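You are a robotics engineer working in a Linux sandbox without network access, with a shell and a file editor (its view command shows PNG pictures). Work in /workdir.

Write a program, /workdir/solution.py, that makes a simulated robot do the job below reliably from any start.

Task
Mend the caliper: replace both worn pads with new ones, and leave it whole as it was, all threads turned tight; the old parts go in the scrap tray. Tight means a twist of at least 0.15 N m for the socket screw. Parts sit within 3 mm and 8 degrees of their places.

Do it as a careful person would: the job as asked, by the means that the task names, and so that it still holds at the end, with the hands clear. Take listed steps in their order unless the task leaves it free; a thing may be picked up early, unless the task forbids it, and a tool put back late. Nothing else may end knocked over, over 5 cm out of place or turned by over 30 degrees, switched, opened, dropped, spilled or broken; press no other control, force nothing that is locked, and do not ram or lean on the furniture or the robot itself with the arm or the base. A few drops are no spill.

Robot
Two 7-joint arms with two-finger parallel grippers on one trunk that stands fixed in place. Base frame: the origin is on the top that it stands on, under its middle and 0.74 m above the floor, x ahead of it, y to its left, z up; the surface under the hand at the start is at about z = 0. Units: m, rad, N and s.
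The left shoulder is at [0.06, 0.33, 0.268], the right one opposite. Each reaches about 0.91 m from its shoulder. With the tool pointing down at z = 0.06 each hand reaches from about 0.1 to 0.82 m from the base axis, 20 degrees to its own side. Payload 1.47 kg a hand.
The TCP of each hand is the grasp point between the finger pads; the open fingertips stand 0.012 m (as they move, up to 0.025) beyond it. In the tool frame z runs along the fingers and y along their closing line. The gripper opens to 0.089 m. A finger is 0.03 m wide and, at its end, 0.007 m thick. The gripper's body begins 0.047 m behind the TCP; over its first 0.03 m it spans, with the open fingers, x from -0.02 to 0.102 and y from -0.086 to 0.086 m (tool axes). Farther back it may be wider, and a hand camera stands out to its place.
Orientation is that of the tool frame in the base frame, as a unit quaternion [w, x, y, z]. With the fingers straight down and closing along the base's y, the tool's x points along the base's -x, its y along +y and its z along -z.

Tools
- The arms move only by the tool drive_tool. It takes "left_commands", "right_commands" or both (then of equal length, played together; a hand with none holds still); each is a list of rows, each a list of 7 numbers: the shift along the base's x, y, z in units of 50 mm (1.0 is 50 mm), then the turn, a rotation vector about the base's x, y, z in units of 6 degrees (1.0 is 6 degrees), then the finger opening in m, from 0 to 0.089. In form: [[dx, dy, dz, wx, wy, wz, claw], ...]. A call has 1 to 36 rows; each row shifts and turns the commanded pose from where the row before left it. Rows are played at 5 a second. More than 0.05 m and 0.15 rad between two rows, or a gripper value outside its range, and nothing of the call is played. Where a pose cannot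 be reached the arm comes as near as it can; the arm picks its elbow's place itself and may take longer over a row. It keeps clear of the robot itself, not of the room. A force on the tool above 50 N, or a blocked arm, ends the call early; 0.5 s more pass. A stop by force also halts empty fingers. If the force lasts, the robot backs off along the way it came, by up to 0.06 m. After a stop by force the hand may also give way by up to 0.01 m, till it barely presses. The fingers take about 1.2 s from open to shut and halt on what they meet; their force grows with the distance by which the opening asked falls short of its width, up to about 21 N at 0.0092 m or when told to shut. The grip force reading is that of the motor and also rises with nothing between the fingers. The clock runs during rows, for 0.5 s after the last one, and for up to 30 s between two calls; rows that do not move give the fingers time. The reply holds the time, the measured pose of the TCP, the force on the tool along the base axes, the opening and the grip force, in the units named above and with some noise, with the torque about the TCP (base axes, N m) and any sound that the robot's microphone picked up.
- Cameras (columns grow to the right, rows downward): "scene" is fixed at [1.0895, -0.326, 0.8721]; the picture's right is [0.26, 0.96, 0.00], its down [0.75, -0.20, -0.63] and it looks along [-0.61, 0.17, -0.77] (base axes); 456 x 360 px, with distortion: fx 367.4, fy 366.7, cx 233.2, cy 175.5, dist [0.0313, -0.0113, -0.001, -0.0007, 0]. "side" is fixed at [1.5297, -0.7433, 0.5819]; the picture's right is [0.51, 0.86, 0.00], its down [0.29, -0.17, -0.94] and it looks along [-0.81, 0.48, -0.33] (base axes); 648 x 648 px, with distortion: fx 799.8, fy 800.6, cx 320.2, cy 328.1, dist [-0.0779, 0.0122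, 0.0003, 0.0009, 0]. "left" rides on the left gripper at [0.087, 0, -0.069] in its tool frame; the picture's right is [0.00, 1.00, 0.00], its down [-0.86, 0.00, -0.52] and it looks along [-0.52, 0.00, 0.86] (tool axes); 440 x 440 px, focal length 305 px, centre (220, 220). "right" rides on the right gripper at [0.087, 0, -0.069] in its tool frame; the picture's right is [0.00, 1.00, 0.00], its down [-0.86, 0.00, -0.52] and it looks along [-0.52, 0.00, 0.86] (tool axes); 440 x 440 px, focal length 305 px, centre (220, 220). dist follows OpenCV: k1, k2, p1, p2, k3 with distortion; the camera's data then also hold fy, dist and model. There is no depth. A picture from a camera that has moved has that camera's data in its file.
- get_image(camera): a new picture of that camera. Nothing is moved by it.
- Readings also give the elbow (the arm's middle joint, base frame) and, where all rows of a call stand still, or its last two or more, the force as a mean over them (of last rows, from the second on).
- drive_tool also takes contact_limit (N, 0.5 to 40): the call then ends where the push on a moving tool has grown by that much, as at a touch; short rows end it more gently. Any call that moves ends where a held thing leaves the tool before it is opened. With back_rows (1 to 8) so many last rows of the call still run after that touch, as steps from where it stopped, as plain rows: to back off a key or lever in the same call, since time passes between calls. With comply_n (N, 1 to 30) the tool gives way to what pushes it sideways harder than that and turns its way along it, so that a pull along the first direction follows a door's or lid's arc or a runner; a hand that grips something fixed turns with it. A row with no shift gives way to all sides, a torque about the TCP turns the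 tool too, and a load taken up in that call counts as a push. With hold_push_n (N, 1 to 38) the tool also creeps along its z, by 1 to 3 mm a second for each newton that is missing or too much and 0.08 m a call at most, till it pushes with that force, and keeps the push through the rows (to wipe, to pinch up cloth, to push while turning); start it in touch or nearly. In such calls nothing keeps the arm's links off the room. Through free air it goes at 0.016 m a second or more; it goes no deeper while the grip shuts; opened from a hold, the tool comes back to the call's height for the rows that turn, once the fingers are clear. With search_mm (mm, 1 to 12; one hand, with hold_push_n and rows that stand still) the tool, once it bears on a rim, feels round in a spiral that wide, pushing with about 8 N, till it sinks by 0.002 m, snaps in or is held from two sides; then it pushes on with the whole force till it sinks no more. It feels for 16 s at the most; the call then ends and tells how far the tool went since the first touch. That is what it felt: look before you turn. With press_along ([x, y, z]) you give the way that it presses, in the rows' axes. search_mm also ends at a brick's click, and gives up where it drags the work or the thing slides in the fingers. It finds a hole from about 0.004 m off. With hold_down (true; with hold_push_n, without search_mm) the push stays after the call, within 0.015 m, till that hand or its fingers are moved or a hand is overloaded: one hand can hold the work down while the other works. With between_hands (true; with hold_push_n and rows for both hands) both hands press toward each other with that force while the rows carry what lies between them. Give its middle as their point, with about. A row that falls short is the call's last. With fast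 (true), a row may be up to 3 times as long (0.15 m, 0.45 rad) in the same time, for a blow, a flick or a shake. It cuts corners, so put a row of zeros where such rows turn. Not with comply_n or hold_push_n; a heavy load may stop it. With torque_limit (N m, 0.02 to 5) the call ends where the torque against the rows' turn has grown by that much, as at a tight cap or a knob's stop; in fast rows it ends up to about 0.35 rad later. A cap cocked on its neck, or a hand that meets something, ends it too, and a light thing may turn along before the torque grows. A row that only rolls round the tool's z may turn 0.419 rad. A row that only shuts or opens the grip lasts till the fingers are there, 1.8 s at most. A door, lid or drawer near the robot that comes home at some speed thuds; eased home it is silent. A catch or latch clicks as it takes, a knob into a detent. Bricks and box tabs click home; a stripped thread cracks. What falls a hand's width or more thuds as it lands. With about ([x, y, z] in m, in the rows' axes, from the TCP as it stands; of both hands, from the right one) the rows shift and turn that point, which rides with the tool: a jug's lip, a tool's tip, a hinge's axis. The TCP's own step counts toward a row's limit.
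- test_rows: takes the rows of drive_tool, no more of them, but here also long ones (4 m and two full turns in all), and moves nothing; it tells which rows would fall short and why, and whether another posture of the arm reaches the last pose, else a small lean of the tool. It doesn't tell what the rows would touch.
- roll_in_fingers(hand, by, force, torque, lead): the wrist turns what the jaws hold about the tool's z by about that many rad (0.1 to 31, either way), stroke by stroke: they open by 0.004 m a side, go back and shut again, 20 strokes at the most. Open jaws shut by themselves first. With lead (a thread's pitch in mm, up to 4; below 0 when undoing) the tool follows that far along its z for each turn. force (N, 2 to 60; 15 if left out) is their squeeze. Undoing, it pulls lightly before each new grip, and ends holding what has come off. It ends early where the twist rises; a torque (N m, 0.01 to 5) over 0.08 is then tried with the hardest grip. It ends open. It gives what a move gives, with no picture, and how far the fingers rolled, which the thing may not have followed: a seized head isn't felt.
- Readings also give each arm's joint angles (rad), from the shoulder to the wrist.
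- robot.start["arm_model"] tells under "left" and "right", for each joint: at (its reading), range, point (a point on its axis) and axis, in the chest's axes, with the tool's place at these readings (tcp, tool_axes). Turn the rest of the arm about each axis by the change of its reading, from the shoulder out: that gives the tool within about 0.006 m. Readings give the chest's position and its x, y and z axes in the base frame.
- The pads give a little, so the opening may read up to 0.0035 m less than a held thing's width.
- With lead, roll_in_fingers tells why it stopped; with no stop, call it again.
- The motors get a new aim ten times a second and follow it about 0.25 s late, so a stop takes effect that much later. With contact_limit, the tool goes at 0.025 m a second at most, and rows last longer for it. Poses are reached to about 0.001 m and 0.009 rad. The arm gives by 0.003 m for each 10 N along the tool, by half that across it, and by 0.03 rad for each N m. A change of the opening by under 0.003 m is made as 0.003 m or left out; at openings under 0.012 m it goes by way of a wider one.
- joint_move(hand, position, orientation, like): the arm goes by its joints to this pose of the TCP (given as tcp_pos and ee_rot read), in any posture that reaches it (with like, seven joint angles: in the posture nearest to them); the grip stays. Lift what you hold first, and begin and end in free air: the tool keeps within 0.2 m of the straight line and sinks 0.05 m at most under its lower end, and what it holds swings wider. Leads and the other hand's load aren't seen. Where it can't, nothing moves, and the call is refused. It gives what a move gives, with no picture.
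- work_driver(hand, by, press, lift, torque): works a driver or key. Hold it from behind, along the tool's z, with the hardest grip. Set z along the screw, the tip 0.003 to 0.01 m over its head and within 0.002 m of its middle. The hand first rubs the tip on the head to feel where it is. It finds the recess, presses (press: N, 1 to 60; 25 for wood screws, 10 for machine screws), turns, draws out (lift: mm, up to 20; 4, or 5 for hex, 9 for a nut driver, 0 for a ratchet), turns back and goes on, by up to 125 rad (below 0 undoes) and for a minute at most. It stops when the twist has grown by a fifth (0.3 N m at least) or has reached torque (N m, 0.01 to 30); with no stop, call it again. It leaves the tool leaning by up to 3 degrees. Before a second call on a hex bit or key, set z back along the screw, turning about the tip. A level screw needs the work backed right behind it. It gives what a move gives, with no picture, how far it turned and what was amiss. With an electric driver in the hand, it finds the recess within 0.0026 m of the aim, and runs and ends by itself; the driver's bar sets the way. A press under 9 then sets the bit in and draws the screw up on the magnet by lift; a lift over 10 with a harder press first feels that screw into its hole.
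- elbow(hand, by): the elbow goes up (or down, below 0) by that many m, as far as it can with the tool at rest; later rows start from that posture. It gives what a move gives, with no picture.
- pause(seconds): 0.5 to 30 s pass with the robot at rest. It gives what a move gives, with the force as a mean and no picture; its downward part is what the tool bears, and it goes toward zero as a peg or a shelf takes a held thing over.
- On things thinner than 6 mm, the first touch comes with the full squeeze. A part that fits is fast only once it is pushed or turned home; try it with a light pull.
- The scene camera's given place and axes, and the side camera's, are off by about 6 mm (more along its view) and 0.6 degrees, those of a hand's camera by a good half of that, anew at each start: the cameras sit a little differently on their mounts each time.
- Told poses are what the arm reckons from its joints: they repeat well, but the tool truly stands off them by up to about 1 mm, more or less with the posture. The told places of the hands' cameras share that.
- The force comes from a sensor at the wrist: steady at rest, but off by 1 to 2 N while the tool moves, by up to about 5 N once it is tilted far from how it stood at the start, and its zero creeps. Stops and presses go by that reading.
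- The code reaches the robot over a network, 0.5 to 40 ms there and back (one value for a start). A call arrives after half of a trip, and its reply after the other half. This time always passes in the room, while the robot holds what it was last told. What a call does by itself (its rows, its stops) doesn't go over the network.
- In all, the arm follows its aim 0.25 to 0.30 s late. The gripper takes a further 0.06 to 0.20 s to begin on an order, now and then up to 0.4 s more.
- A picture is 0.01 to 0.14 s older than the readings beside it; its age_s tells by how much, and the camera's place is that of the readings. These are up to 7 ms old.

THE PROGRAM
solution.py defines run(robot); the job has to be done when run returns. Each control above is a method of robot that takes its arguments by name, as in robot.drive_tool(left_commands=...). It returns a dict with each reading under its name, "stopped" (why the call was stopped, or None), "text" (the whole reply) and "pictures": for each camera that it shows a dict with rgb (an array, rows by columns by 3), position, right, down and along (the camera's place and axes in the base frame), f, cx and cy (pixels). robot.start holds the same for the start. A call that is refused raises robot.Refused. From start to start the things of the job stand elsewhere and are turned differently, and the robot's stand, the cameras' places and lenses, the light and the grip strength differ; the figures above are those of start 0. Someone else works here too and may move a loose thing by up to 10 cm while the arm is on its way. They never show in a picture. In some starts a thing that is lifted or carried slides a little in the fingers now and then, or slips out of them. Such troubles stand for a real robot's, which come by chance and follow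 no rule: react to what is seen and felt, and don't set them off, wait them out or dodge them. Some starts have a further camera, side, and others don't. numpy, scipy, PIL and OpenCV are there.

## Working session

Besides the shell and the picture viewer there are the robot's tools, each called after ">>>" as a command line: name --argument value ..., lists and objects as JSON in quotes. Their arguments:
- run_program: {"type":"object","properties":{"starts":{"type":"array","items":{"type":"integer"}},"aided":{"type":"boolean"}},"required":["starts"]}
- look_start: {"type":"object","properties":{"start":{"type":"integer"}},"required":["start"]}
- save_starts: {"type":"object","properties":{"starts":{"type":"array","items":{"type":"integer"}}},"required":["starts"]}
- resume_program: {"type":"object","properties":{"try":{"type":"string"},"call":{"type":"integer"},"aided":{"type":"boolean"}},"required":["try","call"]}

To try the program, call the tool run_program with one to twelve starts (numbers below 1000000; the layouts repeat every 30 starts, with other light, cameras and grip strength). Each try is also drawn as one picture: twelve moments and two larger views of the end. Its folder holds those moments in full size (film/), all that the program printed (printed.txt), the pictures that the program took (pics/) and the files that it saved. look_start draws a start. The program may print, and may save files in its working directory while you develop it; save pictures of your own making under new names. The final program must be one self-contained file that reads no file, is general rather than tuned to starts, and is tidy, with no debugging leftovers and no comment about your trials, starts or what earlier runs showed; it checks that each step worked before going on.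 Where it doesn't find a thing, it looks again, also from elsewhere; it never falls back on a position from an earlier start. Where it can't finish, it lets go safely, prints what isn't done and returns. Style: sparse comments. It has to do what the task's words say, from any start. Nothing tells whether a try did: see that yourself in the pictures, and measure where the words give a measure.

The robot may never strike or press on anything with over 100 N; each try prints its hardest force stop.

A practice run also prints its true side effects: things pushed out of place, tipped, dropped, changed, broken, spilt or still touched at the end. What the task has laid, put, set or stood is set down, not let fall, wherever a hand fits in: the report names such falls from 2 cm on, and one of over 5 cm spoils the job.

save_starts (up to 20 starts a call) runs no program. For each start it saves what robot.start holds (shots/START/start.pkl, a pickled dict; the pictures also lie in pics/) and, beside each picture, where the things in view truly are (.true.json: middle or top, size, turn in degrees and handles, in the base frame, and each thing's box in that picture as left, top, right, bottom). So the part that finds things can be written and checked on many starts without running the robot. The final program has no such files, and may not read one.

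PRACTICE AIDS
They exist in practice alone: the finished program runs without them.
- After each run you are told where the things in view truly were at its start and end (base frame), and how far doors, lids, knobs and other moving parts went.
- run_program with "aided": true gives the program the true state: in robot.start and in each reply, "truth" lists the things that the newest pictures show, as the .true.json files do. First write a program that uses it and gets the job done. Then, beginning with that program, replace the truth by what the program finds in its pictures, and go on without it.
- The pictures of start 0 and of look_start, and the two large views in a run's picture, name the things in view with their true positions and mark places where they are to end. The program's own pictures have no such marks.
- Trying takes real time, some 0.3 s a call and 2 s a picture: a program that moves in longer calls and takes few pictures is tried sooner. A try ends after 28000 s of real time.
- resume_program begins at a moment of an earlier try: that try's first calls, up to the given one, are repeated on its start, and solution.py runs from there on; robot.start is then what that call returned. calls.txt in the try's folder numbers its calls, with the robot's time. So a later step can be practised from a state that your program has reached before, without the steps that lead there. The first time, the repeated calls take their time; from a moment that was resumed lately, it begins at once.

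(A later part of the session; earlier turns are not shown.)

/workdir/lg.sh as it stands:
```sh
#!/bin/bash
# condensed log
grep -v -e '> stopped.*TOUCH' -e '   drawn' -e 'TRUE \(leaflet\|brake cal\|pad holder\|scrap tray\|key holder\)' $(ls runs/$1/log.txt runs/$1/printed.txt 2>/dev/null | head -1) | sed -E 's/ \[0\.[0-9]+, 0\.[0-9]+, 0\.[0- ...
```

```bash
cd /workdir && cat src/65_keeping.py
```

```text
# ---------------------------------------------------------------- parts that have gone astray

# pairs of faces to pinch: their middle (mm), the axis across them, their distance (mm) and a cost
PAD_FACES = [((0, 0, 61), 0, 30, 0.2), ((0, 0, 61), 1, 5, 0.5), ((0, 0, 34), 2, 68, 0),
             ((-33, 0, 26), 2, 52, 0.5), ((33, 0, 26), 2, 52, 0.5)]
FACES = {
    NEW_PAD: PAD_FACES + [((0, 9, 40), 0, 84, 0)],
    WORN_PAD: PAD_FACES,
    KEY: [((0, 0, 85), 0, 70, 0), ((0, 0, 85), 1, 18, 0), ((-22, 0, 85), 2, 20, 0.5), ((22, 0, 85), 2, 20, 0.5),
          ((0, 0, 55), 0, 6, 2), ((0, 0, 20), 0, 6, 3), ((0, 0, 20), 1, 6, 3)],
    SPRING: [((0, 0, 11), 0, 35, 0), ((0, -3, 16), 0, 35, 0.5), ((0, 3, 16), 0, 35, 0.5), ((0, 0, 12), 1, 10.5, 0.3),
             ((0, 0, 0.4), 0, 80, 0.3), ((0, 0, 9), 2, 18, 1), ((-32, 0, 0.4), 1, 13, 2), ((32, 0, 0.4), 1, 13, 2)],
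    BAR: [((0, y, 10), 0, 24, abs(y) / 40) for y in (0, -25, 25)] + [((0, 0, 10), 2, 19.5, 0.3)],
    SCREW: [((0, 0, 4), 0, 13, 0), ((0, 0, 4), 1, 13, 0), ((0, 0, -15), 0, 8, 3), ((0, 0, -15), 1, 8, 3)],
}
# the ways to lie, in degrees from upright, and the angles to let go at on the way back to upright, the best first
RESTS = {NEW_PAD: (-15, -90, 90), WORN_PAD: (-90, 90), KEY: (86, 180), SPRING: (0, 90, 180), BAR: (0, 90, 180),
         SCREW: (83, 180)}
STOPS = {NEW_PAD: (-90, -50, -18, 90), WORN_PAD: (-90, 90), KEY: (86, -86, 60, -60),
         SPRING: (18, -18, 90, -90, 115, -115), BAR: (35, -35, 122, -122), SCREW: (83, -83, 120, -120)}


class Keeper(Handler):
    """Finds parts that were dropped or knocked, and gives each part a safe place."""

    def free_places(self, part, angle=0, wide=False):
        """Clear places, each with a cost, for a part tipped by angle or, with None, as it is.

        They lie among the things or, if wide, also between them and the robot, so surely on the bench."""
        centre, cell = self.things['caliper'].pose[:3, 3] * [1, 1, 0], 0.005

        def cells(points):
            return np.clip((points - centre)[..., :2] / cell + 150, 0, 299).astype(np.int32)

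        prints = [cells(at(B, CORNERS * half)) for B, half in self.boxes(part)]
        bench = cv2.convexHull(np.vstack(prints + [cells(arm.shoulder) for arm in self.arms if wide]))
        free = cv2.dilate(cv2.fillConvexPoly(np.zeros((300, 300), np.uint8), bench, 1), np.ones((7, 7)))
        for corners in prints + [cells(at(B, CORNERS * half)) for B, half in TRUNK + ARM_BASES]:
            cv2.fillConvexPoly(free, cv2.convexHull(corners), 0)
        gaps = cv2.distanceTransform(free, cv2.DIST_L2, 5) * cell
        spots, places = centre + grid(X, Y, 0.4, 0.02), []
        rest = part.shape.resting(part.pose if angle is None else flat(0, 0, yaw_of(part.pose)) @ part.shape.lying(angle))
        for swing in rad(np.arange(-180, 180, 30)):
            T = flat(0, 0, swing) @ rest
            under = cells(spots[:, None] + at(T, part.shape.edges[::4, :3]))
            gap = gaps[under[..., 1], under[..., 0]].min(1)
            costs = norm(spots - centre, axis=1) + 12 * np.maximum(0.05 - gap, 0) + 0.05 * abs(swing)
            places += [(costs[k], pose(spots[k]) @ T) for k in np.argsort(costs)[:25] if gap[k] > 0.015]
        return places

    def tray_places(self, tilts):
        """Ways to rest a pad on its lower edge in the tray, tilted so far that it lies down gently."""
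        tray = self.things['tray']
        others = [at(t.pose, t.shape.middle) for t in self.things.values() if t.base is tray]
        places = []
        for quarter, face, tilt, back in itertools.product(range(4), (0, 1), tilts, (-0.068, -0.034, 0)):
            foot = tray.pose @ flat(0, 0, quarter * np.pi / 2, 0.004) @ pose((0, back, 0))
            middle = at(foot, Y * 0.034)
            stacked = any(norm((middle - other)[:2]) < 0.062 for other in others)
            T = foot @ pose(Z * (0.003 + 0.003 * (1 - face) + 0.01 * stacked)) @ spin(X * -rad(tilt))
            cost = max(56 - tilt, 0) / 40 + 0.5 * stacked + 0.4 * (back == -0.034)
            places.append((cost, T @ flat(0, 0, face * np.pi)))
        return places

    def pad_seats(self, pad, base, seats):
        """Those of the seats in base that hold no other pad."""
        pads = [t for t in self.things.values() if t.shape in (NEW_PAD, WORN_PAD) and t is not pad and t.base is base]
        return [seat for seat in seats if all(norm((base.pose @ seat - t.pose)[:3, 3]) > 0.025 for t in pads)]

    def homes(self, part):
        """Where a part may wait: places (cost, pose) by the thing that takes it there, or None for the bench."""
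        caliper, tray, holder, rack = (self.things[name] for name in ('caliper', 'tray', 'holder', 'rack'))
        if part.shape is WORN_PAD:
            return {tray: self.tray_places((90, 75, 56, 40, 20))}
        if part.shape is KEY:
            angles = np.arange(0, 360, 30)
            costs = 1.5 * (angles % 180 > 0) + np.abs(np.sin(rad(angles)))
            return {holder: list(zip(costs, yawed(holder.pose @ KEY_IN_HOLDER, angles)))}
        if part.shape is SCREW:
            return {caliper: [(0, T) for T in yawed(caliper.pose @ part.seats[0][1], np.arange(0, 360, 30))]}
        if part.shape is NEW_PAD:
            slots = PADS_IN_RACK + [spin(Z * np.pi) @ T for T in PADS_IN_RACK]
            return {base: [(0, base.pose @ T) for T in self.pad_seats(part, base, seats)]
                    for base, seats in ((caliper, NEW_PAD_SEATS), (rack, slots))}
        return {None: self.free_places(part)[::4]}

    def stops(self, part):
        """Places to lay a part down another way round, best where the hand can then lean in from its top end."""
        places = []
        for k, angle in enumerate(STOPS[part.shape] + (None,)):
            for cost, T in self.free_places(part, angle, True)[::7]:
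                top, heading = at(T, np.array(FACES[part.shape][0][0]) * MM), np.arctan2(T[1, 2], T[0, 2])
                tool = flat(*top[:2], heading, 0.03) @ DOWN @ spin(Y * rad(58)) @ pose(Z * -0.02)
                if part is self.held or norm(gap_between(part.pose, T) / spread_of(100, 100, 50, 55, 55, 55)) > 1:
                    cramped = self.reaches(tool, GRIPS[part.shape][0]) is None
                    places.append((cost + 6 + 3 * k + 2 * cramped, T))
        return places + [(cost + 2, raised(T, 0.012)) for cost, T in places]

    def set_down(self, base, places):
        """Sets the held part down at the best of the places that its grip allows. True if there was one."""
        entry = 0.054 if base and base.shape is CALIPER else 0.037 if base else 0.02
        to_base = inv(base.pose) if base else np.eye(4)
        for _ in range(3):
            hold = self.hold
            place = self.plan(self.held, places, [self.grasp._replace(tool=inv(hold))])[1]
            if place is None:
                break
            try:
                self.put(base, to_base @ place, entry, 0.008 if base else 0.014)
                return True
            except Trouble as trouble:
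                trace('set_down', trouble)
                if not self.held:
                    raise
                self.rise(0.2, 0.01)
            if self.hold is hold:
                break
        return False

    def bring_home(self, part):
        """Sets the held part down where it may wait. If the grip does not allow that, it goes on the bench anyhow."""
        if not any(self.set_down(*home) for home in self.homes(part).items()):
            if not self.set_down(None, self.stops(part)):
                raise Trouble(f'there is no room to set the {part.name} down')
            part.lost = True

    def pinches(self, part):
        """Grips for a part however it lies: on each pair of its faces, as deep as the fingers get there."""
        found, obstacles = [], self.obstacles()
        for point, axis, width, cost in FACES[part.shape]:
            point, width = np.array(point) * MM, width * MM
            claw = min(width + 0.009, OPEN)
            for way, lean, aside in itertools.product((1, -1), rad((0, -15, 15, -30, 30, -42, 42, -54, 54, -64, 64)),
                                                      (0, -7, 7, -11, 11, -13.5, 13.5)):
                y = way * part.pose[:3, axis]
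                if abs(y[2]) > 0.75:
                    break
                x = np.cross(y, -Z) / norm(np.cross(y, -Z))
                tips = pose(at(part.pose, point), np.c_[x, y, np.cross(x, y)]) @ spin(Y * lean) @ pose(X * aside * MM)
                depths = (depth for depth in (8, 5, 3, 1.5, 0) if clearance(
                    balls_at(tips @ pose(Z * (depth * MM - tip_at(claw))), hand_balls(claw)), obstacles) > 0.4 * MM)
                for depth in itertools.islice(depths, 2):
                    tool = inv(part.pose) @ tips @ pose(Z * (depth * MM - tip_at(width)))
                    effort = cost + 0.15 * (8 - depth) + 0.003 * aside ** 2 + 0.3 * abs(lean)
                    found.append(Grip(tool, point, width, claw, effort))
        return found

    def ground(self, points):
        """How high the known things reach over each point."""
        boxes = self.boxes(self.things['leaflet'])
        local, halves = in_boxes(boxes, points)
        tops = np.array([B[2, 3] + np.abs(B[2, :3]) @ half for B, half in boxes])
        return ((np.abs(local[:, :2]) < halves[:, :2]).all(1) * tops[:, None]).max(0)

    def spot(self, part, centre, span, views):
        """The best fit of a part in one of its seats or lying near centre: its merit, edge share, pose and base."""
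        shape, others = part.shape, self.boxes()
        props = others + placed(self.things['bar'].pose, LOOSE_HEADS) * (shape is not BAR)
        twins = [b for t in self.things.values() if t.shape is shape and not t.lost for b in placed(t.pose, shape.boxes)]
        single = [view.without(grown(twins, MM)) for view in views]
        bare = [view.without(grown(others, 2 * MM)) for view in views]
        shifts = grid(X, Y, span, 0.006)
        shifts[:, 2] = self.ground(centre + shifts)
        starts, fits = [], [(0, 0, part.pose, None)]

        def note(T, share, level, base=None):
            points = np.c_[at(T, shape.edges[:, :3]), np.zeros(len(shape.edges))]
            if base or clearance(points, others + [BENCH]) > -0.003 and (level or clearance(points, props) < 0.006):
                score = scan(shape, [T], np.zeros((1, 3)), single, others, MM)[0]
                fits.append((score + share + 0.05 * bool(base) - 0.2 * (not level), share, T, base))

        for base, seat in part.seats:
            poses = yawed(base.pose @ seat, np.arange(-90, 90, 3) if shape is KEY else [0])
            _, T = scan(shape, poses, grid(X, Y, MM, MM), views, others)
            note(*refine(shape, T, views, spread_of(1.5, 1.5, 0.7, 2, 0.7, 1.5), others), True, base)
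        for angle, on_bench in itertools.product(RESTS[shape], (True, False)):
            some = shifts[(shifts[:, 2] == 0) == on_bench]
            if len(some):
                poses = [T @ shape.lying(angle) for T in yawed(pose(centre), np.arange(0, 360, 12))]
                starts.append(scan(shape, poses, some, bare if on_bench else single, blur=4 * MM))
                _, T = search(shape, starts[-1][1:], single, 0.006, others)
                note(*refine(shape, T, views, STANDING, others), on_bench)
        if max(fit[0] for fit in fits) < 1.25:
            middle = pose(at(max(starts, key=lambda start: start[0])[1], shape.middle))
            poses = [T @ pose(R=shape.lying(angle)[:3, :3]) @ pose(-shape.middle)
                     for T in yawed(middle, np.arange(0, 360, 15)) for angle in range(0, 360, 24)]
            cube = np.vstack([grid(X, Y, 0.024, 0.006) + Z * z * MM for z in (-18, -9, 0, 9)])
            starts += [scan(shape, poses, cube, some, blur=4 * MM) for some in [single, views][:1 + bool(twins)]]
        if norm((part.pose[:3, 3] - centre)[:2]) < 0.1:
            leans = [nudged(T, np.r_[0, 0, 0, lean]) for lean in grid(X, Y, 0.4, 0.2) if norm(lean) < 0.45
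                     for T in yawed(part.pose, np.arange(0, 180, 15) if shape is KEY else (0, -15, 15))]
            falls = np.outer(np.arange(-0.03, part.pose[2, 3] + 0.003, 0.003), -Z)
            starts += [scan(shape, poses, falls, single, others, 4 * MM) for poses in ([part.pose], leans)]
        for _, start in starts:
            note(*climb(shape, start, views, others), False)
        trace('spot', part.name, [(round(float(f[0]), 2), round(float(f[1]), 2)) for f in fits])
        return max(fits, key=lambda fit: fit[0])

    def survey(self, point, distance):
        """Views of a point from three sides. Notes where a falling part has knocked the loose things round it."""
        views = []
        for _ in range(3):
            views += filter(None, [self.look(point, distance, views)])
        for thing in self.things.values():
            if thing.base or thing.lost or thing.shape in (CALIPER, LEAFLET) or norm(thing.pose[:3, 3] - point) > 0.17:
                continue
            shape, others = thing.shape, self.boxes(thing)
            _, share = refine(shape, thing.pose, views, IN_PLACE, others)
            if share < 0.5:
                _, T = search(shape, yawed(thing.pose, np.arange(-64, 65, 8)), views, 0.1, others)
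                T, better = refine(shape, T, views, STANDING, others)
                trace('survey', thing.name, share, better, gap_between(thing.pose, T))
                if better > max(share + 0.15, 0.5):
                    self.shift(thing, T)
        return views

    def hunt(self, part):
        """Looks for a lost part from several sides, first where it was last and then all round."""
        last, best = at(part.pose, part.shape.middle) * [1, 1, 0], (0.9, 0, None, None)
        self.arm.grip(OPEN)
        for shift in sorted(grid(X, Y, 0.18, 0.18), key=norm):
            merit, _, T, _ = self.spot(part, last + shift, 0.15, self.survey(last + shift + Z * 0.03, 0.32))
            if merit > 0.75:
                middle = at(T, part.shape.middle)
                fit = self.spot(part, middle * [1, 1, 0], 0.084, self.survey(middle, 0.22))
                best = max(best, fit, key=lambda fit: fit[0])
                trace('hunt', part.name, fit[0], fit[1], fit[3] and fit[3].name, at(fit[2], part.shape.middle), np.round(fit[2][:3, :3].T, 2).tolist())
            if best[0] > 1.25 or best[1] > 0.78:
                break
        if best[2] is None:
            raise Trouble(f'the {part.name} is lost')
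        part.pose, part.base, part.lost = best[2], best[3], False
        tray = self.things['tray']
        if part.shape is WORN_PAD and np.abs(at(inv(tray.pose) @ part.pose, part.shape.middle)).max() < 0.07:
            part.base = tray

    def in_order(self, part):
        """Whether a thing is in a seat, or stands where the fingers can take it as usual."""
        if part.base or part.shape not in GRIPS:
            return True
        base, seat = part.seats[0]
        places = [(0, T) for T in yawed(base.pose @ seat, (0, 180))]
        return part.shape in (BAR, SPRING) and upright(part.pose) and self.plan(part, places, GRIPS[part.shape])[0]

    def restore(self, part):
        """Finds a part if it is lost and, grip by grip, stands it up where it may wait."""
        for _ in range(7):
            if part.lost:
                self.hunt(part)
            if part is not self.held:
                if self.in_order(part):
                    return
                self.take(part, lambda: sum(self.homes(part).values(), self.stops(part)), self.pinches(part))
                self.gauge(self.arm.view())
            self.bring_home(part)
        raise Trouble(f'the {part.name} could not be stood up again')

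    def recover(self):
        """Sets down what the hand holds and puts all parts in order."""
        self.rise(np.clip(self.arm.aim[2, 3] + 0.08, 0.2, 0.31), 0.01)
        for part in sorted(self.things.values(), key=lambda part: part is not self.held):
            self.restore(part)
```

```bash
cd /workdir && ./lg.sh 065_start201 220 | awk -F'[][ ]' '$2>=335 && $2<=400' | head -70; ls runs/065_start201 | head -20
```

```text
[336 632s] locate caliper 0.9533 [ 0.5 0.1 0.3 -0.4 -0.8 -0.2]
[336 632s] inspect spring 2 0.8925 [ 0. -0.3 -0.1 15.5 12.6 4.1]
[336 632s] fitted spring 2 [ 0.3 -0.2 0.9 15.4 13.3 1.1]
[336 632s] STATE 12
[336 632s] ===== 12 fit the bar
[336 632s] take bar 0.024 [ 0. 0. -1.] [0.2827 0.4242 0.1083]
[336 632s] travel False 2
[339 636s] locate bar 0.8611 [-0.1 -0.5 0.3 0.3 0.8 0.6]
[341 637s] locate bar 0.8963 [-0.4 0.2 0.1 -0.2 0.3 -0.3]
[343 640s] gripped 0.0241 [-0.2 -0.2 -0.3 -3.8 1.1 3.9] [-0.49 0.16 0.22]
[346 644s] travel True 16
[349 649s] gauge bar 0.7436 [-0.5 -0. -0.1 0.4 -2.6 2.4] 0.0241
[349 649s] locate caliper 0.9056 [-0.2 -0.1 0.1 -0.7 0.6 0.2]
[350 650s] settle [ 0.2071 0.5669 -0.2027]
[353 654s] lowered bar 0.0002 Tch [-0.5 -0.1 -2.3] [-0.2 0.1 0.2 -2.6 -0.1 -3. ]
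[356 656s] locate caliper 0.9437 [-0.5 0.3 -0.2 0.4 -0.7 0.6]
[356 656s] inspect bar 0.8958 [ 1. -0.1 0.2 5. 1.1 4.1]
[356 656s] fitted bar [ 0.8 -0. 0.2 2.4 1. 1.1]
[356 656s] STATE 13
[356 656s] ===== 13 tighten screw 1
[356 656s] take key 0.018 [ 0. 0. -1.] [0.5609 0.5609 0.0052]
[356 656s] travel False 2
[359 660s] locate holder 0.5826 [-0.1 -0.1 0.1 -2.1 0.9 -0.2]
[359 660s] inspect key 0.9304 [ -2.2 -1.7 0.1 11. -14.4 -4.4]
[361 662s] locate holder 0.7816 [ 0. -0. 0. 0. -1. 0.7]
[361 662s] inspect key 0.8165 [ 1.7 0.9 -0.2 10.4 -18.6 4.1]
[362 662s] settle [ 0.556 -0.5153 0.4924]
[363 663s] settle [-0.644 -0.1153 -0.9076]
[364 664s] settle [-0.044 0.9847 0.4924]
[365 665s] settle [ 0.356 -0.5153 0.3924]
[368 670s] gripped 0.0177 [-0.6 0.1 0.5 3.4 0.8 -2.1] [-0.18 0.35 0.16]
[370 672s] travel True 16
[371 678s] <drive_tool> heard: thud, thud, thud | stopped in row 23 (left hand): the held thing left the tool; the commanded pose is now the measured one
[371 678s] TROUBLE the key has slipped out of the fingers
[372 680s] <drive_tool> heard: thud, thud, thud, thud
[373 682s] travel False 2
[375 684s] travel False 2
[379 688s] travel False 2
[382 693s] spot key [(0.0, 0.0), (0.24, 0.14), (0.24, 0.14), (0.26, 0.18), (0.19, 0.13)]
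[383 699s] travel False 2
[385 701s] travel False 2
[387 704s] travel False 2
[389 707s] spot key [(0.0, 0.0), (0.05, 0.0), (0.05, 0.0), (0.45, 0.34), (0.36, 0.26)]
[389 707s] travel False 2
[391 713s] travel False 2
[393 716s] travel False 2
[395 720s] spot key [(0.0, 0.0), (0.54, 0.39), (0.54, 0.39), (0.44, 0.31), (0.17, 0.12), (0.22, 0.3)]
[395 720s] travel False 2
[398 726s] travel False 2
[400 728s] travel False 2
calls.txt
film
film.png
log.txt
pics
printed.txt
solution.py
state_022.pkl
state_098.pkl
state_161.pkl
state_171.pkl
state_189.pkl
state_205.pkl
state_220.pkl
state_238.pkl
state_261.pkl
state_281.pkl
state_299.pkl
state_319.pkl
state_336.pkl
```

```bash
cd /workdir && cat src/70_screws.py src/80_job.py
```

```text
# ---------------------------------------------------------------- screws

PITCH, THREAD, SOCKET = 1.25 * MM, 7.3 * MM, 4.3 * MM
HEAD_TOP, BAR_TOP = 0.128, 0.1285
TIGHT = 0.35


class Fitter(Keeper):
    """Turns the screws with the key, stroke by stroke, and follows them by the depth of its tip."""

    def head(self, end):
        """The top of a screw's head when it is home."""
        return at(self.things['caliper'].pose, (0, end * 0.058, HEAD_TOP))

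    def sweep(self, head, hold):
        """The widest range of the key's yaw, in whole sixths of a turn, that the arm can follow over a head."""
        step, good = rad(5), []
        for yaw in np.arange(72) * step:
            postures = [self.arm.posture(flat(*head[:2], yaw, head[2] + h) @ inv(hold), roll=2.73) for h in (0, 0.03)]
            good.append(all(p is not None for p in postures) and self.room(postures[:1], 0.018) > 0.008)
        count, first = max((len(list(itertools.takewhile(bool, good[k:] + good[:k]))), k) for k in range(72))
        middle, half = (first + (count - 1) / 2) * step, np.clip((count - 1) // 12, 0, 5) * np.pi / 6
        return middle - half, middle + half

    def take_key(self):
        if self.held:
            return
        key, heads = self.things['key'], [self.head(end) for end in (-1, 1)]
        choice = []
        for grip in sorted(GRIPS[KEY], key=lambda grip: grip.cost):
            if all(grip.cost <= other.cost for other in choice) and self.reaches(key.pose @ grip.tool, grip) is not None:
                span = min(np.ptp(self.sweep(head, inv(grip.tool))) for head in heads)
                choice += [grip._replace(cost=grip.cost + max(4 - span, 0))] * int(span > 1)
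        if not choice:
            raise Trouble('the key cannot be worked on the screws')
        self.take(key, lambda: [(0, key.pose)], choice)

    def return_key(self, square=False):
        """Puts the key into its holder; if square, turned as it stood at first."""
        key, holder = self.things['key'], self.things['holder']
        for _ in range(4):
            if key.base is holder and not (square and abs(key.pose[:3, 0] @ holder.pose[:3, 0]) > 0.35):
                return
            if not self.held:
                self.take(key, lambda: self.homes(key)[holder])
            self.bring_home(key)
            if not key.base:
                break
        raise Trouble('the key is not back in its holder')

    def key_at(self, point, yaw):
        return flat(*point[:2], yaw, point[2]) @ inv(self.hold)

    def tip(self, tool):
        return at(tool, self.hold[:3, 3])

    def key_yaw(self, near):
        return near + wrap(yaw_of(self.arm.aim @ self.hold) - near)

    def arc(self, point, start, end, step=0.41):
        """Steps that turn the key on its tip; they may be long only as far as the hand just rolls."""
        tool = inv(self.hold)
        rolls = norm(tool[:2, 2]) < np.sin(rad(12.5))
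        step = min(step, max(0.14, rolls * 1.5 * MM / max(norm(tool[:2, 3]), MM)))
        count = max(int(np.ceil(abs(end - start) / step)), 1)
        return [(self.key_at(point, yaw), 0) for yaw in np.linspace(start, end, count + 1)[1:]]

    def press(self, steps, **options):
        """Plays steps while the key is pushed down."""
        arm = self.arm
        done = arm.play(steps, hold_push_n=5, press_along=[0, 0, -1], **options)
        arm.aim = raised(arm.aim, arm.pose[2, 3] - arm.aim[2, 3] - done * 1.5 * MM)
        self.check_hold()

    def hop(self, point, height):
        """Lifts the key's tip to height and takes it over to point."""
        arm = self.arm
        way = [arm.aim, raised(arm.aim, max(height - self.tip(arm.aim)[2], 0))]
        way += [self.key_at(np.r_[point[:2], z], self.key_yaw(0)) for z in (height, point[2])]
        arm.play([step for A, B in zip(way, way[1:]) for step in arm.leg(A, B) + [(B, 0)]])
        self.check_move()

    def feel(self, point, gap):
        """Touches down on a point from gap above it. Gives how much higher the tip came to rest."""
        arm = self.arm
        self.hop(point + Z * gap, HEAD_TOP + 0.017)
        arm.settle(arm.aim, self.hold[:3, 3], MM)
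        free = arm.force[2]
        for rows in (8, 5, 5):
            self.press([(arm.aim, 0)] * rows)
            trace('felt', self.tip(arm.pose)[2] - point[2], arm.force, free)
            if arm.force[2] > free + 1.7:
                break
        return self.tip(arm.pose)[2] - point[2]

    def feel_screw(self, end, bearing):
        """Feels the key's length on the bar and then the rim of a screw's head. Gives how far that stands out."""
        arm, caliper = self.arm, self.things['caliper']
        longer = self.feel(at(caliper.pose, (0, end * 0.026, BAR_TOP)), 0.005)
        self.hold = inv(arm.pose) @ raised(arm.pose @ self.hold, -longer)
        return self.feel(self.head(end) - turn(Z * bearing) @ caliper.pose[:3, 1] * end * 0.0047, THREAD + 0.006)

    def show_key(self, end, way):
        """Takes the key over the caliper, to where its tip shows against the bare bench. False if there is no way."""
        arm, caliper = self.arm, self.things['caliper']
        over_bar = at(caliper.pose, (0, end * 0.026, BAR_TOP + 0.03))
        spots = at(caliper.pose, sorted(grid(X, Y, 0.12, 0.02), key=norm) + np.array([0, end * 0.01, BAR_TOP + 0.022]))
        for yaw in np.linspace(*self.sweep(self.head(end), self.hold)[::way], 20):
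            eye = (self.key_at(np.zeros(3), yaw) @ CAMERA_IN_TOOL)[:3, 3]
            for spot in spots if arm.posture(self.key_at(over_bar, yaw), roll=2.75) is not None else ():
                behind = spot - eye * spot[2] / eye[2] + grid(X, Y, 0.02, 0.02)
                bare = not hidden(spot + eye, behind, placed(caliper.pose, CALIPER.boxes)).any()
                route = bare and self.route(self.key_at(spot, yaw), arm.opening)
                if route:
                    self.travel(self.key_at(spot, yaw), route=route)
                    return True
        return False

    def ready_key(self, end, way):
        """Sights the key and the caliper, and gives the key's sweep. Grips the key anew if it has slid far."""
        for _ in range(8):
            self.take_key()
            if self.show_key(end, way):
                view = self.arm.view()
                self.gauge(view)
                self.locate(self.things['caliper'], view)
                slide = gap_between(inv(self.grasp.tool), self.hold)
                first, last = self.sweep(self.head(end), self.hold)
                if -0.009 < slide[2] < 0.013 and abs(slide[4]) < 0.08 and first < last:
                    return first, last
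            self.return_key()
        raise Trouble('the key does not stay put in the fingers')

    def draw_key(self, height):
        """Draws the key up till its tip is at height, working it loose if it binds."""
        arm = self.arm
        for wiggle in (0.05, -0.1, 0.1, -0.1, 0.1, 0):
            free = arm.move(raised(arm.aim, max(height - self.tip(arm.aim)[2], 0)), 0.004, contact_limit=10)
            self.check_hold()
            if free and self.tip(arm.pose)[2] > height - 1.5 * MM:
                return
            trace('BINDS', free, arm.force, arm.moment, self.tip(arm.pose)[2] - height)
            arm.aim = raised(arm.aim, arm.pose[2, 3] - arm.aim[2, 3])
            if not free:
                arm.play(self.arc(self.tip(arm.aim) - Z * MM, self.key_yaw(0), self.key_yaw(0) + wiggle) * 2)
        raise Trouble('the key is stuck in a screw')

    def stroke(self, head, rise, start, end, step, **options):
        """Sets the key into a head that stands at rise and turns it. Gives the rise that its tip then tells."""
        arm = self.arm
        over = head + Z * (rise + 0.0035)
        self.draw_key(max(over[2], self.tip(arm.pose)[2] + 0.003))
        trace('  drawn', (self.tip(arm.pose) - head) * 1000, arm.force)
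        back = self.arc(self.tip(arm.aim), self.key_yaw((start + end) / 2), start)
        arm.play(back + arm.leg(back[-1][0], self.key_at(over, start)))
        self.check_move()
        arm.settle(arm.aim, self.hold[:3, 3], 0.7 * MM)
        trace('  poised', (self.tip(arm.pose) - over) * 1000, arm.force, arm.moment)
        self.press([(arm.aim, 0)] * 3 + self.arc(over, start, end, step), **options)
        trace('stroke', (self.tip(arm.pose) - head) * 1000 + [0, 0, 4.3], arm.force, arm.moment, arm.joints[[2, 6]], arm.stopped)
        return self.tip(arm.pose)[2] - head[2] + SOCKET

    def ease(self, way):
        """Turns the key back against the way it was turned, till it no longer twists the screw."""
        arm = self.arm
        for _ in range(8):
            if -way * arm.moment[2] > 0.08:
                arm.play(self.arc(self.tip(arm.aim), self.key_yaw(0), self.key_yaw(0) - way * 0.04) * 2)
                trace('eased', arm.moment)

    def tighten(self, head, end):
        """Goes on turning a seated screw in small steps. True once the twist is well over what is asked."""
        arm = self.arm
        yaw, twist = self.key_yaw(end + 2.6), 0
        while twist < TIGHT and yaw > end - 0.1:
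            steps = self.arc(np.r_[head[:2], self.tip(arm.aim)[2]], yaw, yaw - 0.1, 0.05)
            self.press(steps + steps[-1:] * 2)
            twist, yaw = arm.moment[2], yaw - 0.1
            trace('tighten', twist, self.tip(arm.pose)[2] - head[2] + SOCKET)
        self.ease(-1)
        return twist >= TIGHT

    def run_out(self, head, rise, first, last):
        """Undoes a screw till it rises no more or catches at the end of its thread. False if the key misses."""
        gain = (last - first) / (2 * np.pi) * PITCH
        left, risen = THREAD - rise + PITCH, 0
        while left > 0 or risen > 0.75 * gain or rise < THREAD - 0.002:
            if min(left - PITCH, THREAD - rise) > gain + MM:
                told = self.stroke(head, rise, first, last, 0.41)
            else:
                told = self.stroke(head, rise, first, last, 0.15, torque_limit=0.15)
                if self.arm.stopped:
                    self.ease(1)
                    return told > THREAD - 0.002
            if not -0.0028 < told - rise < gain + 0.0024 or left < -3 * PITCH:
                return False
            told = np.clip(told, rise, min(rise + gain + 0.5 * MM, THREAD))
            left, risen, rise = left - gain, told - rise, told
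        return True

    def run_in(self, head, rise, first, last):
        """Does a screw up till it is tight, or till the key misses or the screw won't go on. True if tight."""
        gain, idle = (first - last) / (2 * np.pi) * PITCH, 0
        while idle < 2 * PITCH:
            near = rise - idle < gain + 0.6 * MM
            told = self.stroke(head, rise, first, last, 0.14 if near else 0.41, torque_limit=0.15)
            if not -0.002 - gain < told - rise < 0.0027:
                break
            idle, rise = (0, told) if told < rise - 0.3 * MM else (idle + gain, rise)
            if self.arm.stopped and (rise - idle > 0.002 or self.tighten(head, last)):
                return rise - idle <= 0.002
        return False

    def work_screw(self, end, undo):
        """Turns a screw out till it is free of its thread, or in till it is tight."""
        way, run = (1, self.run_out) if undo else (-1, self.run_in)
        done, best, fumbles = False, -np.inf, 0
        while fumbles < len(FUMBLES) - 1:
            first, last = self.ready_key(end, -way if done else way)[::way]
            rise = self.feel_screw(end, 0.5 * fumbles)
            if not -0.002 < rise < THREAD + 0.003:
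                fumbles += 3
                continue
            best, fumbles = (way * rise, 0) if way * rise > best + 0.5 * MM else (best, fumbles + 1)
            if done and (rise > THREAD + (-0.8 if fumbles else 0.3) * MM if undo else rise < 0.9 * MM):
                return self.draw_key(HEAD_TOP + 0.025)
            done = run(self.head(end) + FUMBLES[fumbles] * 1.3, rise, first, last)
            self.draw_key(HEAD_TOP + 0.023)
            if fumbles % 4 == 3 and not done:
                self.return_key()
        self.draw_key(HEAD_TOP + 0.025)
        raise Unturned('a screw could not be turned ' + ('out' if undo else 'tight'))

# ---------------------------------------------------------------- the job

class Job(Fitter):
    def prepare(self):
        self.things, self.near = {}, []
        self.find_caliper()
        self.find_leaflet()
        self.calibrate()
        caliper = self.things['caliper']
        self.add('bar', BAR, BAR_SEAT, caliper)
        _, holder, rack = (self.find(name) for name in ('tray', 'holder', 'rack'))
        rack.shape, holder.shape = RACK, HOLDER
        self.add('key', KEY, KEY_IN_HOLDER, holder)
        for k in (0, 1):
            self.add(f'new pad {k + 1}', NEW_PAD, PADS_IN_RACK[k], rack)
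            self.add(f'worn pad {k + 1}', WORN_PAD, PAD_SEATS[k], caliper)
            self.add(f'spring {k + 1}', SPRING, SPRING_SEATS[k], caliper)

    def set_aside(self, name):
        part = self.things[name]
        if part.base or part.pose[2, 3] > 0.01:
            self.put(None, self.take(part, lambda: self.free_places(part)), 0.02, 0.008)

    def take_off_bar(self):
        try:
            self.set_aside('bar')
        except Stuck:
            for end in (-1, 1):
                self.work_screw(end, True)
            raise

    def scrap(self, name):
        pad, tray = self.things[name], self.things['tray']
        if pad.base is tray:
            return
        place = self.take(pad, lambda: self.tray_places((56, 46, 36, 20)), [g for g in PAD_GRIPS if g.width > 0.02])
        self.put(tray, inv(tray.pose) @ place, 0.045, 0.03)
        foot = pad.pose[:3, 3] * [1, 1, 0] + Z * 0.009
        pad.pose = pose(foot, turn(np.cross(pad.pose[:3, 2], -Z) * np.arcsin(pad.pose[2, 2])) @ pad.pose[:3, :3])
        view = self.look(tray.pose[:3, 3], 0.33)
        if view and self.locate(tray, view):
            self.lose(pad, 'may have missed the tray')

    def fit(self, name, seats, entry, slack=3.5 * MM):
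        """Puts a part into one of the seats, which are given in the caliper's frame."""
        part, caliper = self.things[name], self.things['caliper']
        for tries_left in range(3, -1, -1):
            if part.base is caliper:
                misses = [gap_between(caliper.pose @ seat, part.pose) for seat in seats]
                trace('fitted', name, min(misses, key=norm))
                if any(norm(miss[:3]) < 2.6 * MM and norm(miss[3:]) < rad(6) for miss in misses):
                    return
            if tries_left:
                place = self.take(part, lambda: [(0, caliper.pose @ seat) for seat in seats])
                seat = min(seats, key=lambda seat: norm(gap_between(caliper.pose @ seat, place)))
                self.put(caliper, seat, entry, slack)
        raise Trouble(f'the {name} does not sit right')

    def fit_pad(self, k):
        pad = self.things[f'new pad {k + 1}']
        self.fit(pad.name, self.pad_seats(pad, self.things['caliper'], NEW_PAD_SEATS), 0.054)

    def fit_spring(self, k):
        caliper = self.things['caliper']
        pad = min((inv(caliper.pose) @ t.pose for t in self.things.values() if t.shape is NEW_PAD),
                  key=lambda T: norm(T[:3, 3] - SPRING_SEATS[k][:3, 3]))
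        x, y, _ = at(pad, Z * 0.06)
        seat = SPRING_SEATS[k].copy()
        seat[:2, 3] = x, (y + seat[1, 3]) / 2
        self.fit(f'spring {k + 1}', [seat, seat @ spin(Z * np.pi)], 0.022)

    def fit_screw(self, k):
        """Looks for a screw in its hole in the bar, and puts it there if it is not."""
        name, caliper = f'screw {k + 1}', self.things['caliper']
        if name not in self.things:
            self.add(name, SCREW, SCREW_SEATS[k], caliper)
        screw = self.things[name]
        view = screw.base and self.look(screw.pose[:3, 3], 0.2)
        if view:
            screw.pose, share = sight(SCREW, screw.pose, view, spread_of(4, 4, 1, 1, 1, 1), self.boxes(screw))
            trace('screw', share, gap_between(caliper.pose @ SCREW_SEATS[k], screw.pose))
            if share < 0.4:
                self.lose(screw, 'is not in the bar')
        self.fit(name, yawed(SCREW_SEATS[k], np.arange(0, 360, 10)), 0.02)

    def do_up(self, k):
        try:
            self.work_screw(2 * k - 1, False)
        except Unturned:
            self.return_key()
            self.fit_screw(k)
            raise

    def steps(self):
        both = (0, 1)
        return ([(f'undo screw {k + 1}', partial(self.work_screw, 2 * k - 1, True)) for k in both]
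                + [('put the key down', self.return_key), ('take off the bar', self.take_off_bar)]
                + [(f'take off spring {k + 1}', partial(self.set_aside, f'spring {k + 1}')) for k in both]
                + [(f'scrap worn pad {k + 1}', partial(self.scrap, f'worn pad {k + 1}')) for k in both]
                + [(f'fit new pad {k + 1}', partial(self.fit_pad, k)) for k in both]
                + [(f'fit spring {k + 1}', partial(self.fit_spring, k)) for k in both]
                + [('fit the bar', partial(self.fit, 'bar', [BAR_SEAT, BAR_SEAT @ spin(Z * np.pi)], 0.02, 0.005))]
                + [(f'tighten screw {k + 1}', partial(self.do_up, k)) for k in both]
                + [('put the key back', partial(self.return_key, True))])

    def attempt(self, step):
        """Does a step. Where it fails, puts things in order and tries again."""
        troubles = []
        while True:
            try:
                if troubles and 'key' in self.things:
                    self.recover()
                return step()
            except (Trouble, self.robot.Refused) as trouble:
                troubles.append(str(trouble))
                trace('TROUBLE', trouble)
                if len(troubles) > 11 or troubles.count(troubles[-1]) > 4:
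                    raise

    def withdraw(self):
        """Sets down what the hand still holds and takes the hand up, clear of the work."""
        arm = self.arm
        with suppress(Trouble, self.robot.Refused):
            if self.held:
                self.rise(0.2, 0.01)
                self.bring_home(self.held)
        if self.held:
            arm.move(raised(arm.aim, -arm.aim[2, 3]), 0.01, contact_limit=5)
            arm.grip(self.grasp.claw)
        arm.move(raised(arm.aim, max(0.24 - arm.aim[2, 3], 0)), 0.02)


def run(robot):
    job = Job(robot)
    steps = [('find the things', job.prepare)] + job.steps()
    for k, (_, step) in enumerate(steps):
        try:
            job.attempt(step)
        except (Trouble, robot.Refused) as trouble:
            print(f'Stopped: {trouble}. Not done: {", ".join(name for name, _ in steps[k:])}.')
            break
    else:
        print('Both pads are replaced and both screws are tight.')
    job.withdraw()
```

```bash
cd /workdir && cat src/50_bench.py | sed -n 1,200p
```

```text
# ---------------------------------------------------------------- finding things and getting about

class Thing:
    def __init__(self, name, shape, T, base=None):
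        self.name, self.shape, self.pose, self.base = name, shape, T, base
        self.lost = False
        self.seats = [(base, inv(base.pose) @ T)] if base else []

    def root(self):
        return self.base.root() if self.base else self


def filled(shape, part, seats):
    for T in seats:
        shape = shape.joined(part, T)
    return shape


# how each thing looks at the start: shape, then the tint, height and width of its boldest patch, and its symmetry
FIRST_LOOKS = {
    'caliper': (CALIPER.joined(filled(BAR, SCREW, SCREWS_IN_BAR), BAR_SEAT), 'red', 0.08, 0.16, 180),
    'leaflet': (LEAFLET, 'red', 0.1, 0.3, 360),
    'tray': (TRAY, 'orange', 0.01, 0.17, 90),
    'holder': (HOLDER.joined(KEY, KEY_IN_HOLDER), 'yellow', 0.092, 0.05, 360),
    'rack': (filled(RACK, NEW_PAD, PADS_IN_RACK), 'blue', 0.05, 0.09, 360),
}
CAMERA_IN_TOOL = pose((0.087, 0, -0.069), turn(Y * -0.545) @ turn(Z * np.pi / 2))


class Bench:
    """What is known of the things on the bench, and the ways to look at them and to move among them."""

    def __init__(self, robot):
        self.robot = robot
        self.arms = [Arm(robot, side) for side in ('left', 'right')]
        self.things, self.far, self.near = {}, [], []
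        self.held, self.hold, self.grasp = None, None, None

    def add(self, name, shape, T, base=None):
        self.things[name] = Thing(name, shape, base.pose @ T if base else T, base)
        return self.things[name]

    def shift(self, thing, T):
        """Gives a thing a new pose; what sits in it goes along."""
        for other in self.things.values():
            if other.base is thing:
                self.shift(other, T @ inv(thing.pose) @ other.pose)
        thing.pose = T

    def boxes(self, *skip):
        """The boxes of all things but those to skip, the held one where the hand has it."""
        if self.held:
            self.held.pose = self.arm.pose @ self.hold
        return [b for t in self.things.values() if t not in skip and not t.lost for b in placed(t.pose, t.shape.boxes)]

    def obstacles(self):
        leaflet, bar = self.things.get('leaflet'), self.things.get('bar')
        wide = placed(leaflet.pose, leaflet.shape.boxes) if leaflet else [box(215, 1100, -900, 900, 0, 270)]
        heads = placed(bar.pose, LOOSE_HEADS) if bar and not bar.base and bar is not self.held else []
        # a key that has slipped out may still stand in a screw
        standing = [b for t in self.things.values() if t.lost and t.shape is KEY for b in placed(t.pose, KEY.boxes)]
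        return self.boxes(self.held, leaflet) + grown(wide, 0.008) + heads + grown(standing, 0.025) + [BENCH]

    def gap(self, hands, links):
        """The least gap between balls of the hand or the arm and what stands around them."""
        around = self.obstacles() + TRUNK + [OTHER_ARM[self.arm.side]]
        return min(clearance(np.vstack([hands, links]), around), clearance(hands, ARM_BASES))

    def room(self, postures, opening, loaded=False):
        """The least gap round the arm in any of the postures."""
        hand = hand_balls(opening)
        if loaded and self.held:
            load = at(self.hold, self.held.shape.edges[::3, :3])
            hand = np.vstack([hand, np.c_[load, np.full(len(load), 0.004)]])
        tools, links = zip(*map(self.arm.link_balls, postures))
        return self.gap(np.vstack([balls_at(T, hand) for T in tools]), np.vstack(links))

    def stations(self, T, joints):
        """Poses over T, each with its posture, from which a swing may start or at which it may end."""
        found = [(0, T, joints)]
        inward = (self.arm.shoulder - T[:3, 3]) * [1, 1, 0]
        for rise in (0.04, 0.08, 0.13, 0.2, 0.29):
            for pull in (0, 0.4, 0.8):
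                A = pose(Z * rise + inward / norm(inward) * rise * pull) @ T
                posture = self.arm.posture(A, joints, 3.0)
                if posture is not None:
                    found.append((rise, A, posture))
                    break
        return found

    def path(self, A, first, B, last, straight):
        """Poses to pass and postures from A to B, by the joints or on the straight line. None if the arm can't follow."""
        postures = np.linspace(first, last, 16 if straight else 24)
        poses = [self.arm.chain(joints)[0] for joints in postures]
        if not straight:
            return ([A, B], postures) if min(T[2, 3] for T in poses) > min(A[2, 3], B[2, 3]) - 0.04 else None
        poses, postures = [pose(p, T[:3, :3]) for p, T in zip(np.linspace(A[:3, 3], B[:3, 3], 16), poses)], [first]
        for T in poses[1:]:
            postures.append(self.arm.posture(T, postures[-1], 3.05))
            if postures[-1] is None or abs(postures[-1][6] - postures[-2][6]) > 1:
                return None
        return [A] + poses[1:-1] + [B], np.vstack([postures, np.linspace(postures[-1], last, 5)[1:]])

    def route(self, T, opening):
        """A clear way from over the hand to over T: its poses and its last posture. None if there is none."""
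        arm = self.arm
        goal = arm.posture(T, roll=2.9)
        if goal is None or self.room([goal], opening) < -0.004:
            return None
        if np.abs(goal - arm.joints).max() < 0.3 and self.room(np.linspace(arm.joints, goal, 4)[1:], opening, True) > 0:
            return [arm.aim], None
        best = np.clip(self.room([arm.joints, goal], opening, True), -0.015, 0) - 0.002, None
        ways = itertools.product(self.stations(arm.aim, arm.joints), self.stations(T, goal), {False, bool(self.held)})
        for (_, A, first), (_, B, last), straight in sorted(ways, key=lambda way: way[0][0] + way[1][0] - 0.2 * way[2]):
            path = self.path(A, first, B, last, straight)
            if path:
                room = self.room(np.vstack([path[1], (arm.joints + first) / 2, (last + goal) / 2]), opening, True)
                if room > best[0] + 0.001:
                    best = room, (path[0], last)
                if room > 0.012:
                    break
        return best[1]

    def travel(self, T, claw=None, route=None):
        """Takes the hand to T through free air: up, across and down, and slowly if it carries something."""
        arm = self.arm
        route = route or self.route(T, max(arm.opening, claw or 0))
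        if route is None:
            raise Trouble('there is no clear way for the arm')
        poses, last = route
        if poses[0] is not arm.aim:
            arm.move(poses[0])
            self.check_move()
        trace('travel', bool(self.held), len(poses))
        if len(poses) > 2:
            arm.follow(poses[1:])
            self.check_move()
        if len(poses) == 2 or len(poses) > 2 and np.abs(arm.joints - last).max() > 0.12:
            arm.jump(poses[-1], last)
            self.check_move()
        if poses[-1] is not T or claw not in (None, arm.claw):
            arm.move(T, claw=claw)
            self.check_move()
        if norm(arm.pose[:3, 3] - T[:3, 3]) > 0.008:
            arm.aim = arm.pose
            raise Trouble('the arm fell short of its place')

    def approach(self, T, by, claw=None):
        """Moves straight to T if that is close, else travels to the pose by first."""
        gap = gap_between(self.arm.aim, T)
        if norm(gap[:2]) > 0.04 or abs(gap[2]) > 0.07 or norm(gap[3:]) > 0.25:
            self.travel(by, claw)
        if norm(gap_between(self.arm.aim, T) / spread_of(1, 1, 1, 1, 1, 1)) > 1:
            self.arm.move(T)
            self.check_move()

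    def rise(self, height, step=0.035):
        """Takes the hand straight up to that height, if it is lower."""
        if height > self.arm.aim[2, 3]:
            self.arm.move(raised(self.arm.aim, height - self.arm.aim[2, 3]), step)
            self.check_move()

    def lose(self, part, reason):
        part.base, part.lost = None, True
        raise Trouble(f'the {part.name} {reason}')

    def check_hold(self):
        arm, part = self.arm, self.held
        if part and (arm.opening < max(self.grasp.width - 0.0045, MM) or 'left the tool' in (arm.stopped or '')):
            part.pose, self.held = arm.pose @ self.hold, None
            self.lose(part, 'has slipped out of the fingers')

    def check_move(self):
        self.check_hold()
        if self.arm.stopped:
            raise Trouble(f'the arm was stopped: {self.arm.stopped}')

    def look(self, target, distance, avoid=()):
        """A picture of a point from that distance, from a bearing unlike those of the views to avoid."""
        choices = []
        for yaw, tilt in itertools.product(rad(np.arange(0, 360, 30)), rad((0, 15, 30, -15))):
            T = flat(0, 0, yaw) @ DOWN @ spin(Y * tilt)
            camera = T @ CAMERA_IN_TOOL
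            T = pose(target - at(camera, np.array([0, -0.12, 1]) * distance)) @ T
            joints = self.arm.posture(T)
            if joints is not None:
                alike = sum(max(camera[:3, 0] @ view.camera[:3, 0], 0) for view in avoid)
                choices.append((0.3 * np.abs(joints - self.arm.joints).max() + abs(tilt - 0.3) + 2 * alike, T, joints))
        for _, T, joints in sorted(choices, key=lambda choice: choice[0]):
            route = self.room([joints], self.arm.opening, True) > 0.015 and self.route(T, self.arm.opening)
            if route:
                self.travel(T, route=route)
                return self.arm.view()
        return None

    def fixed_views(self):
        names = [name for name in self.robot.start['pictures'] if name not in ('left', 'right')]
        return [View(self.robot.get_image(camera=name)['pictures'][name]) for name in names]
```

```bash
cd /workdir && sed -n 366,373p runs/065_start201/calls.txt | cut -c1-1500; ls runs/065_start201/film
```

```text
366 666.1 s drive_tool
367 668.2 s drive_tool
368 669.5 s drive_tool
369 671.5 s drive_tool
370 672.4 s drive_tool
371 677.5 s drive_tool
372 679.7 s drive_tool
373 682.2 s drive_tool
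00_0s.png
01_35s.png
02_79s.png
03_151s.png
04_222s.png
05_325s.png
06_456s.png
07_637s.png
08_837s.png
09_1035s.png
10_1216s.png
11_1284s.png
```

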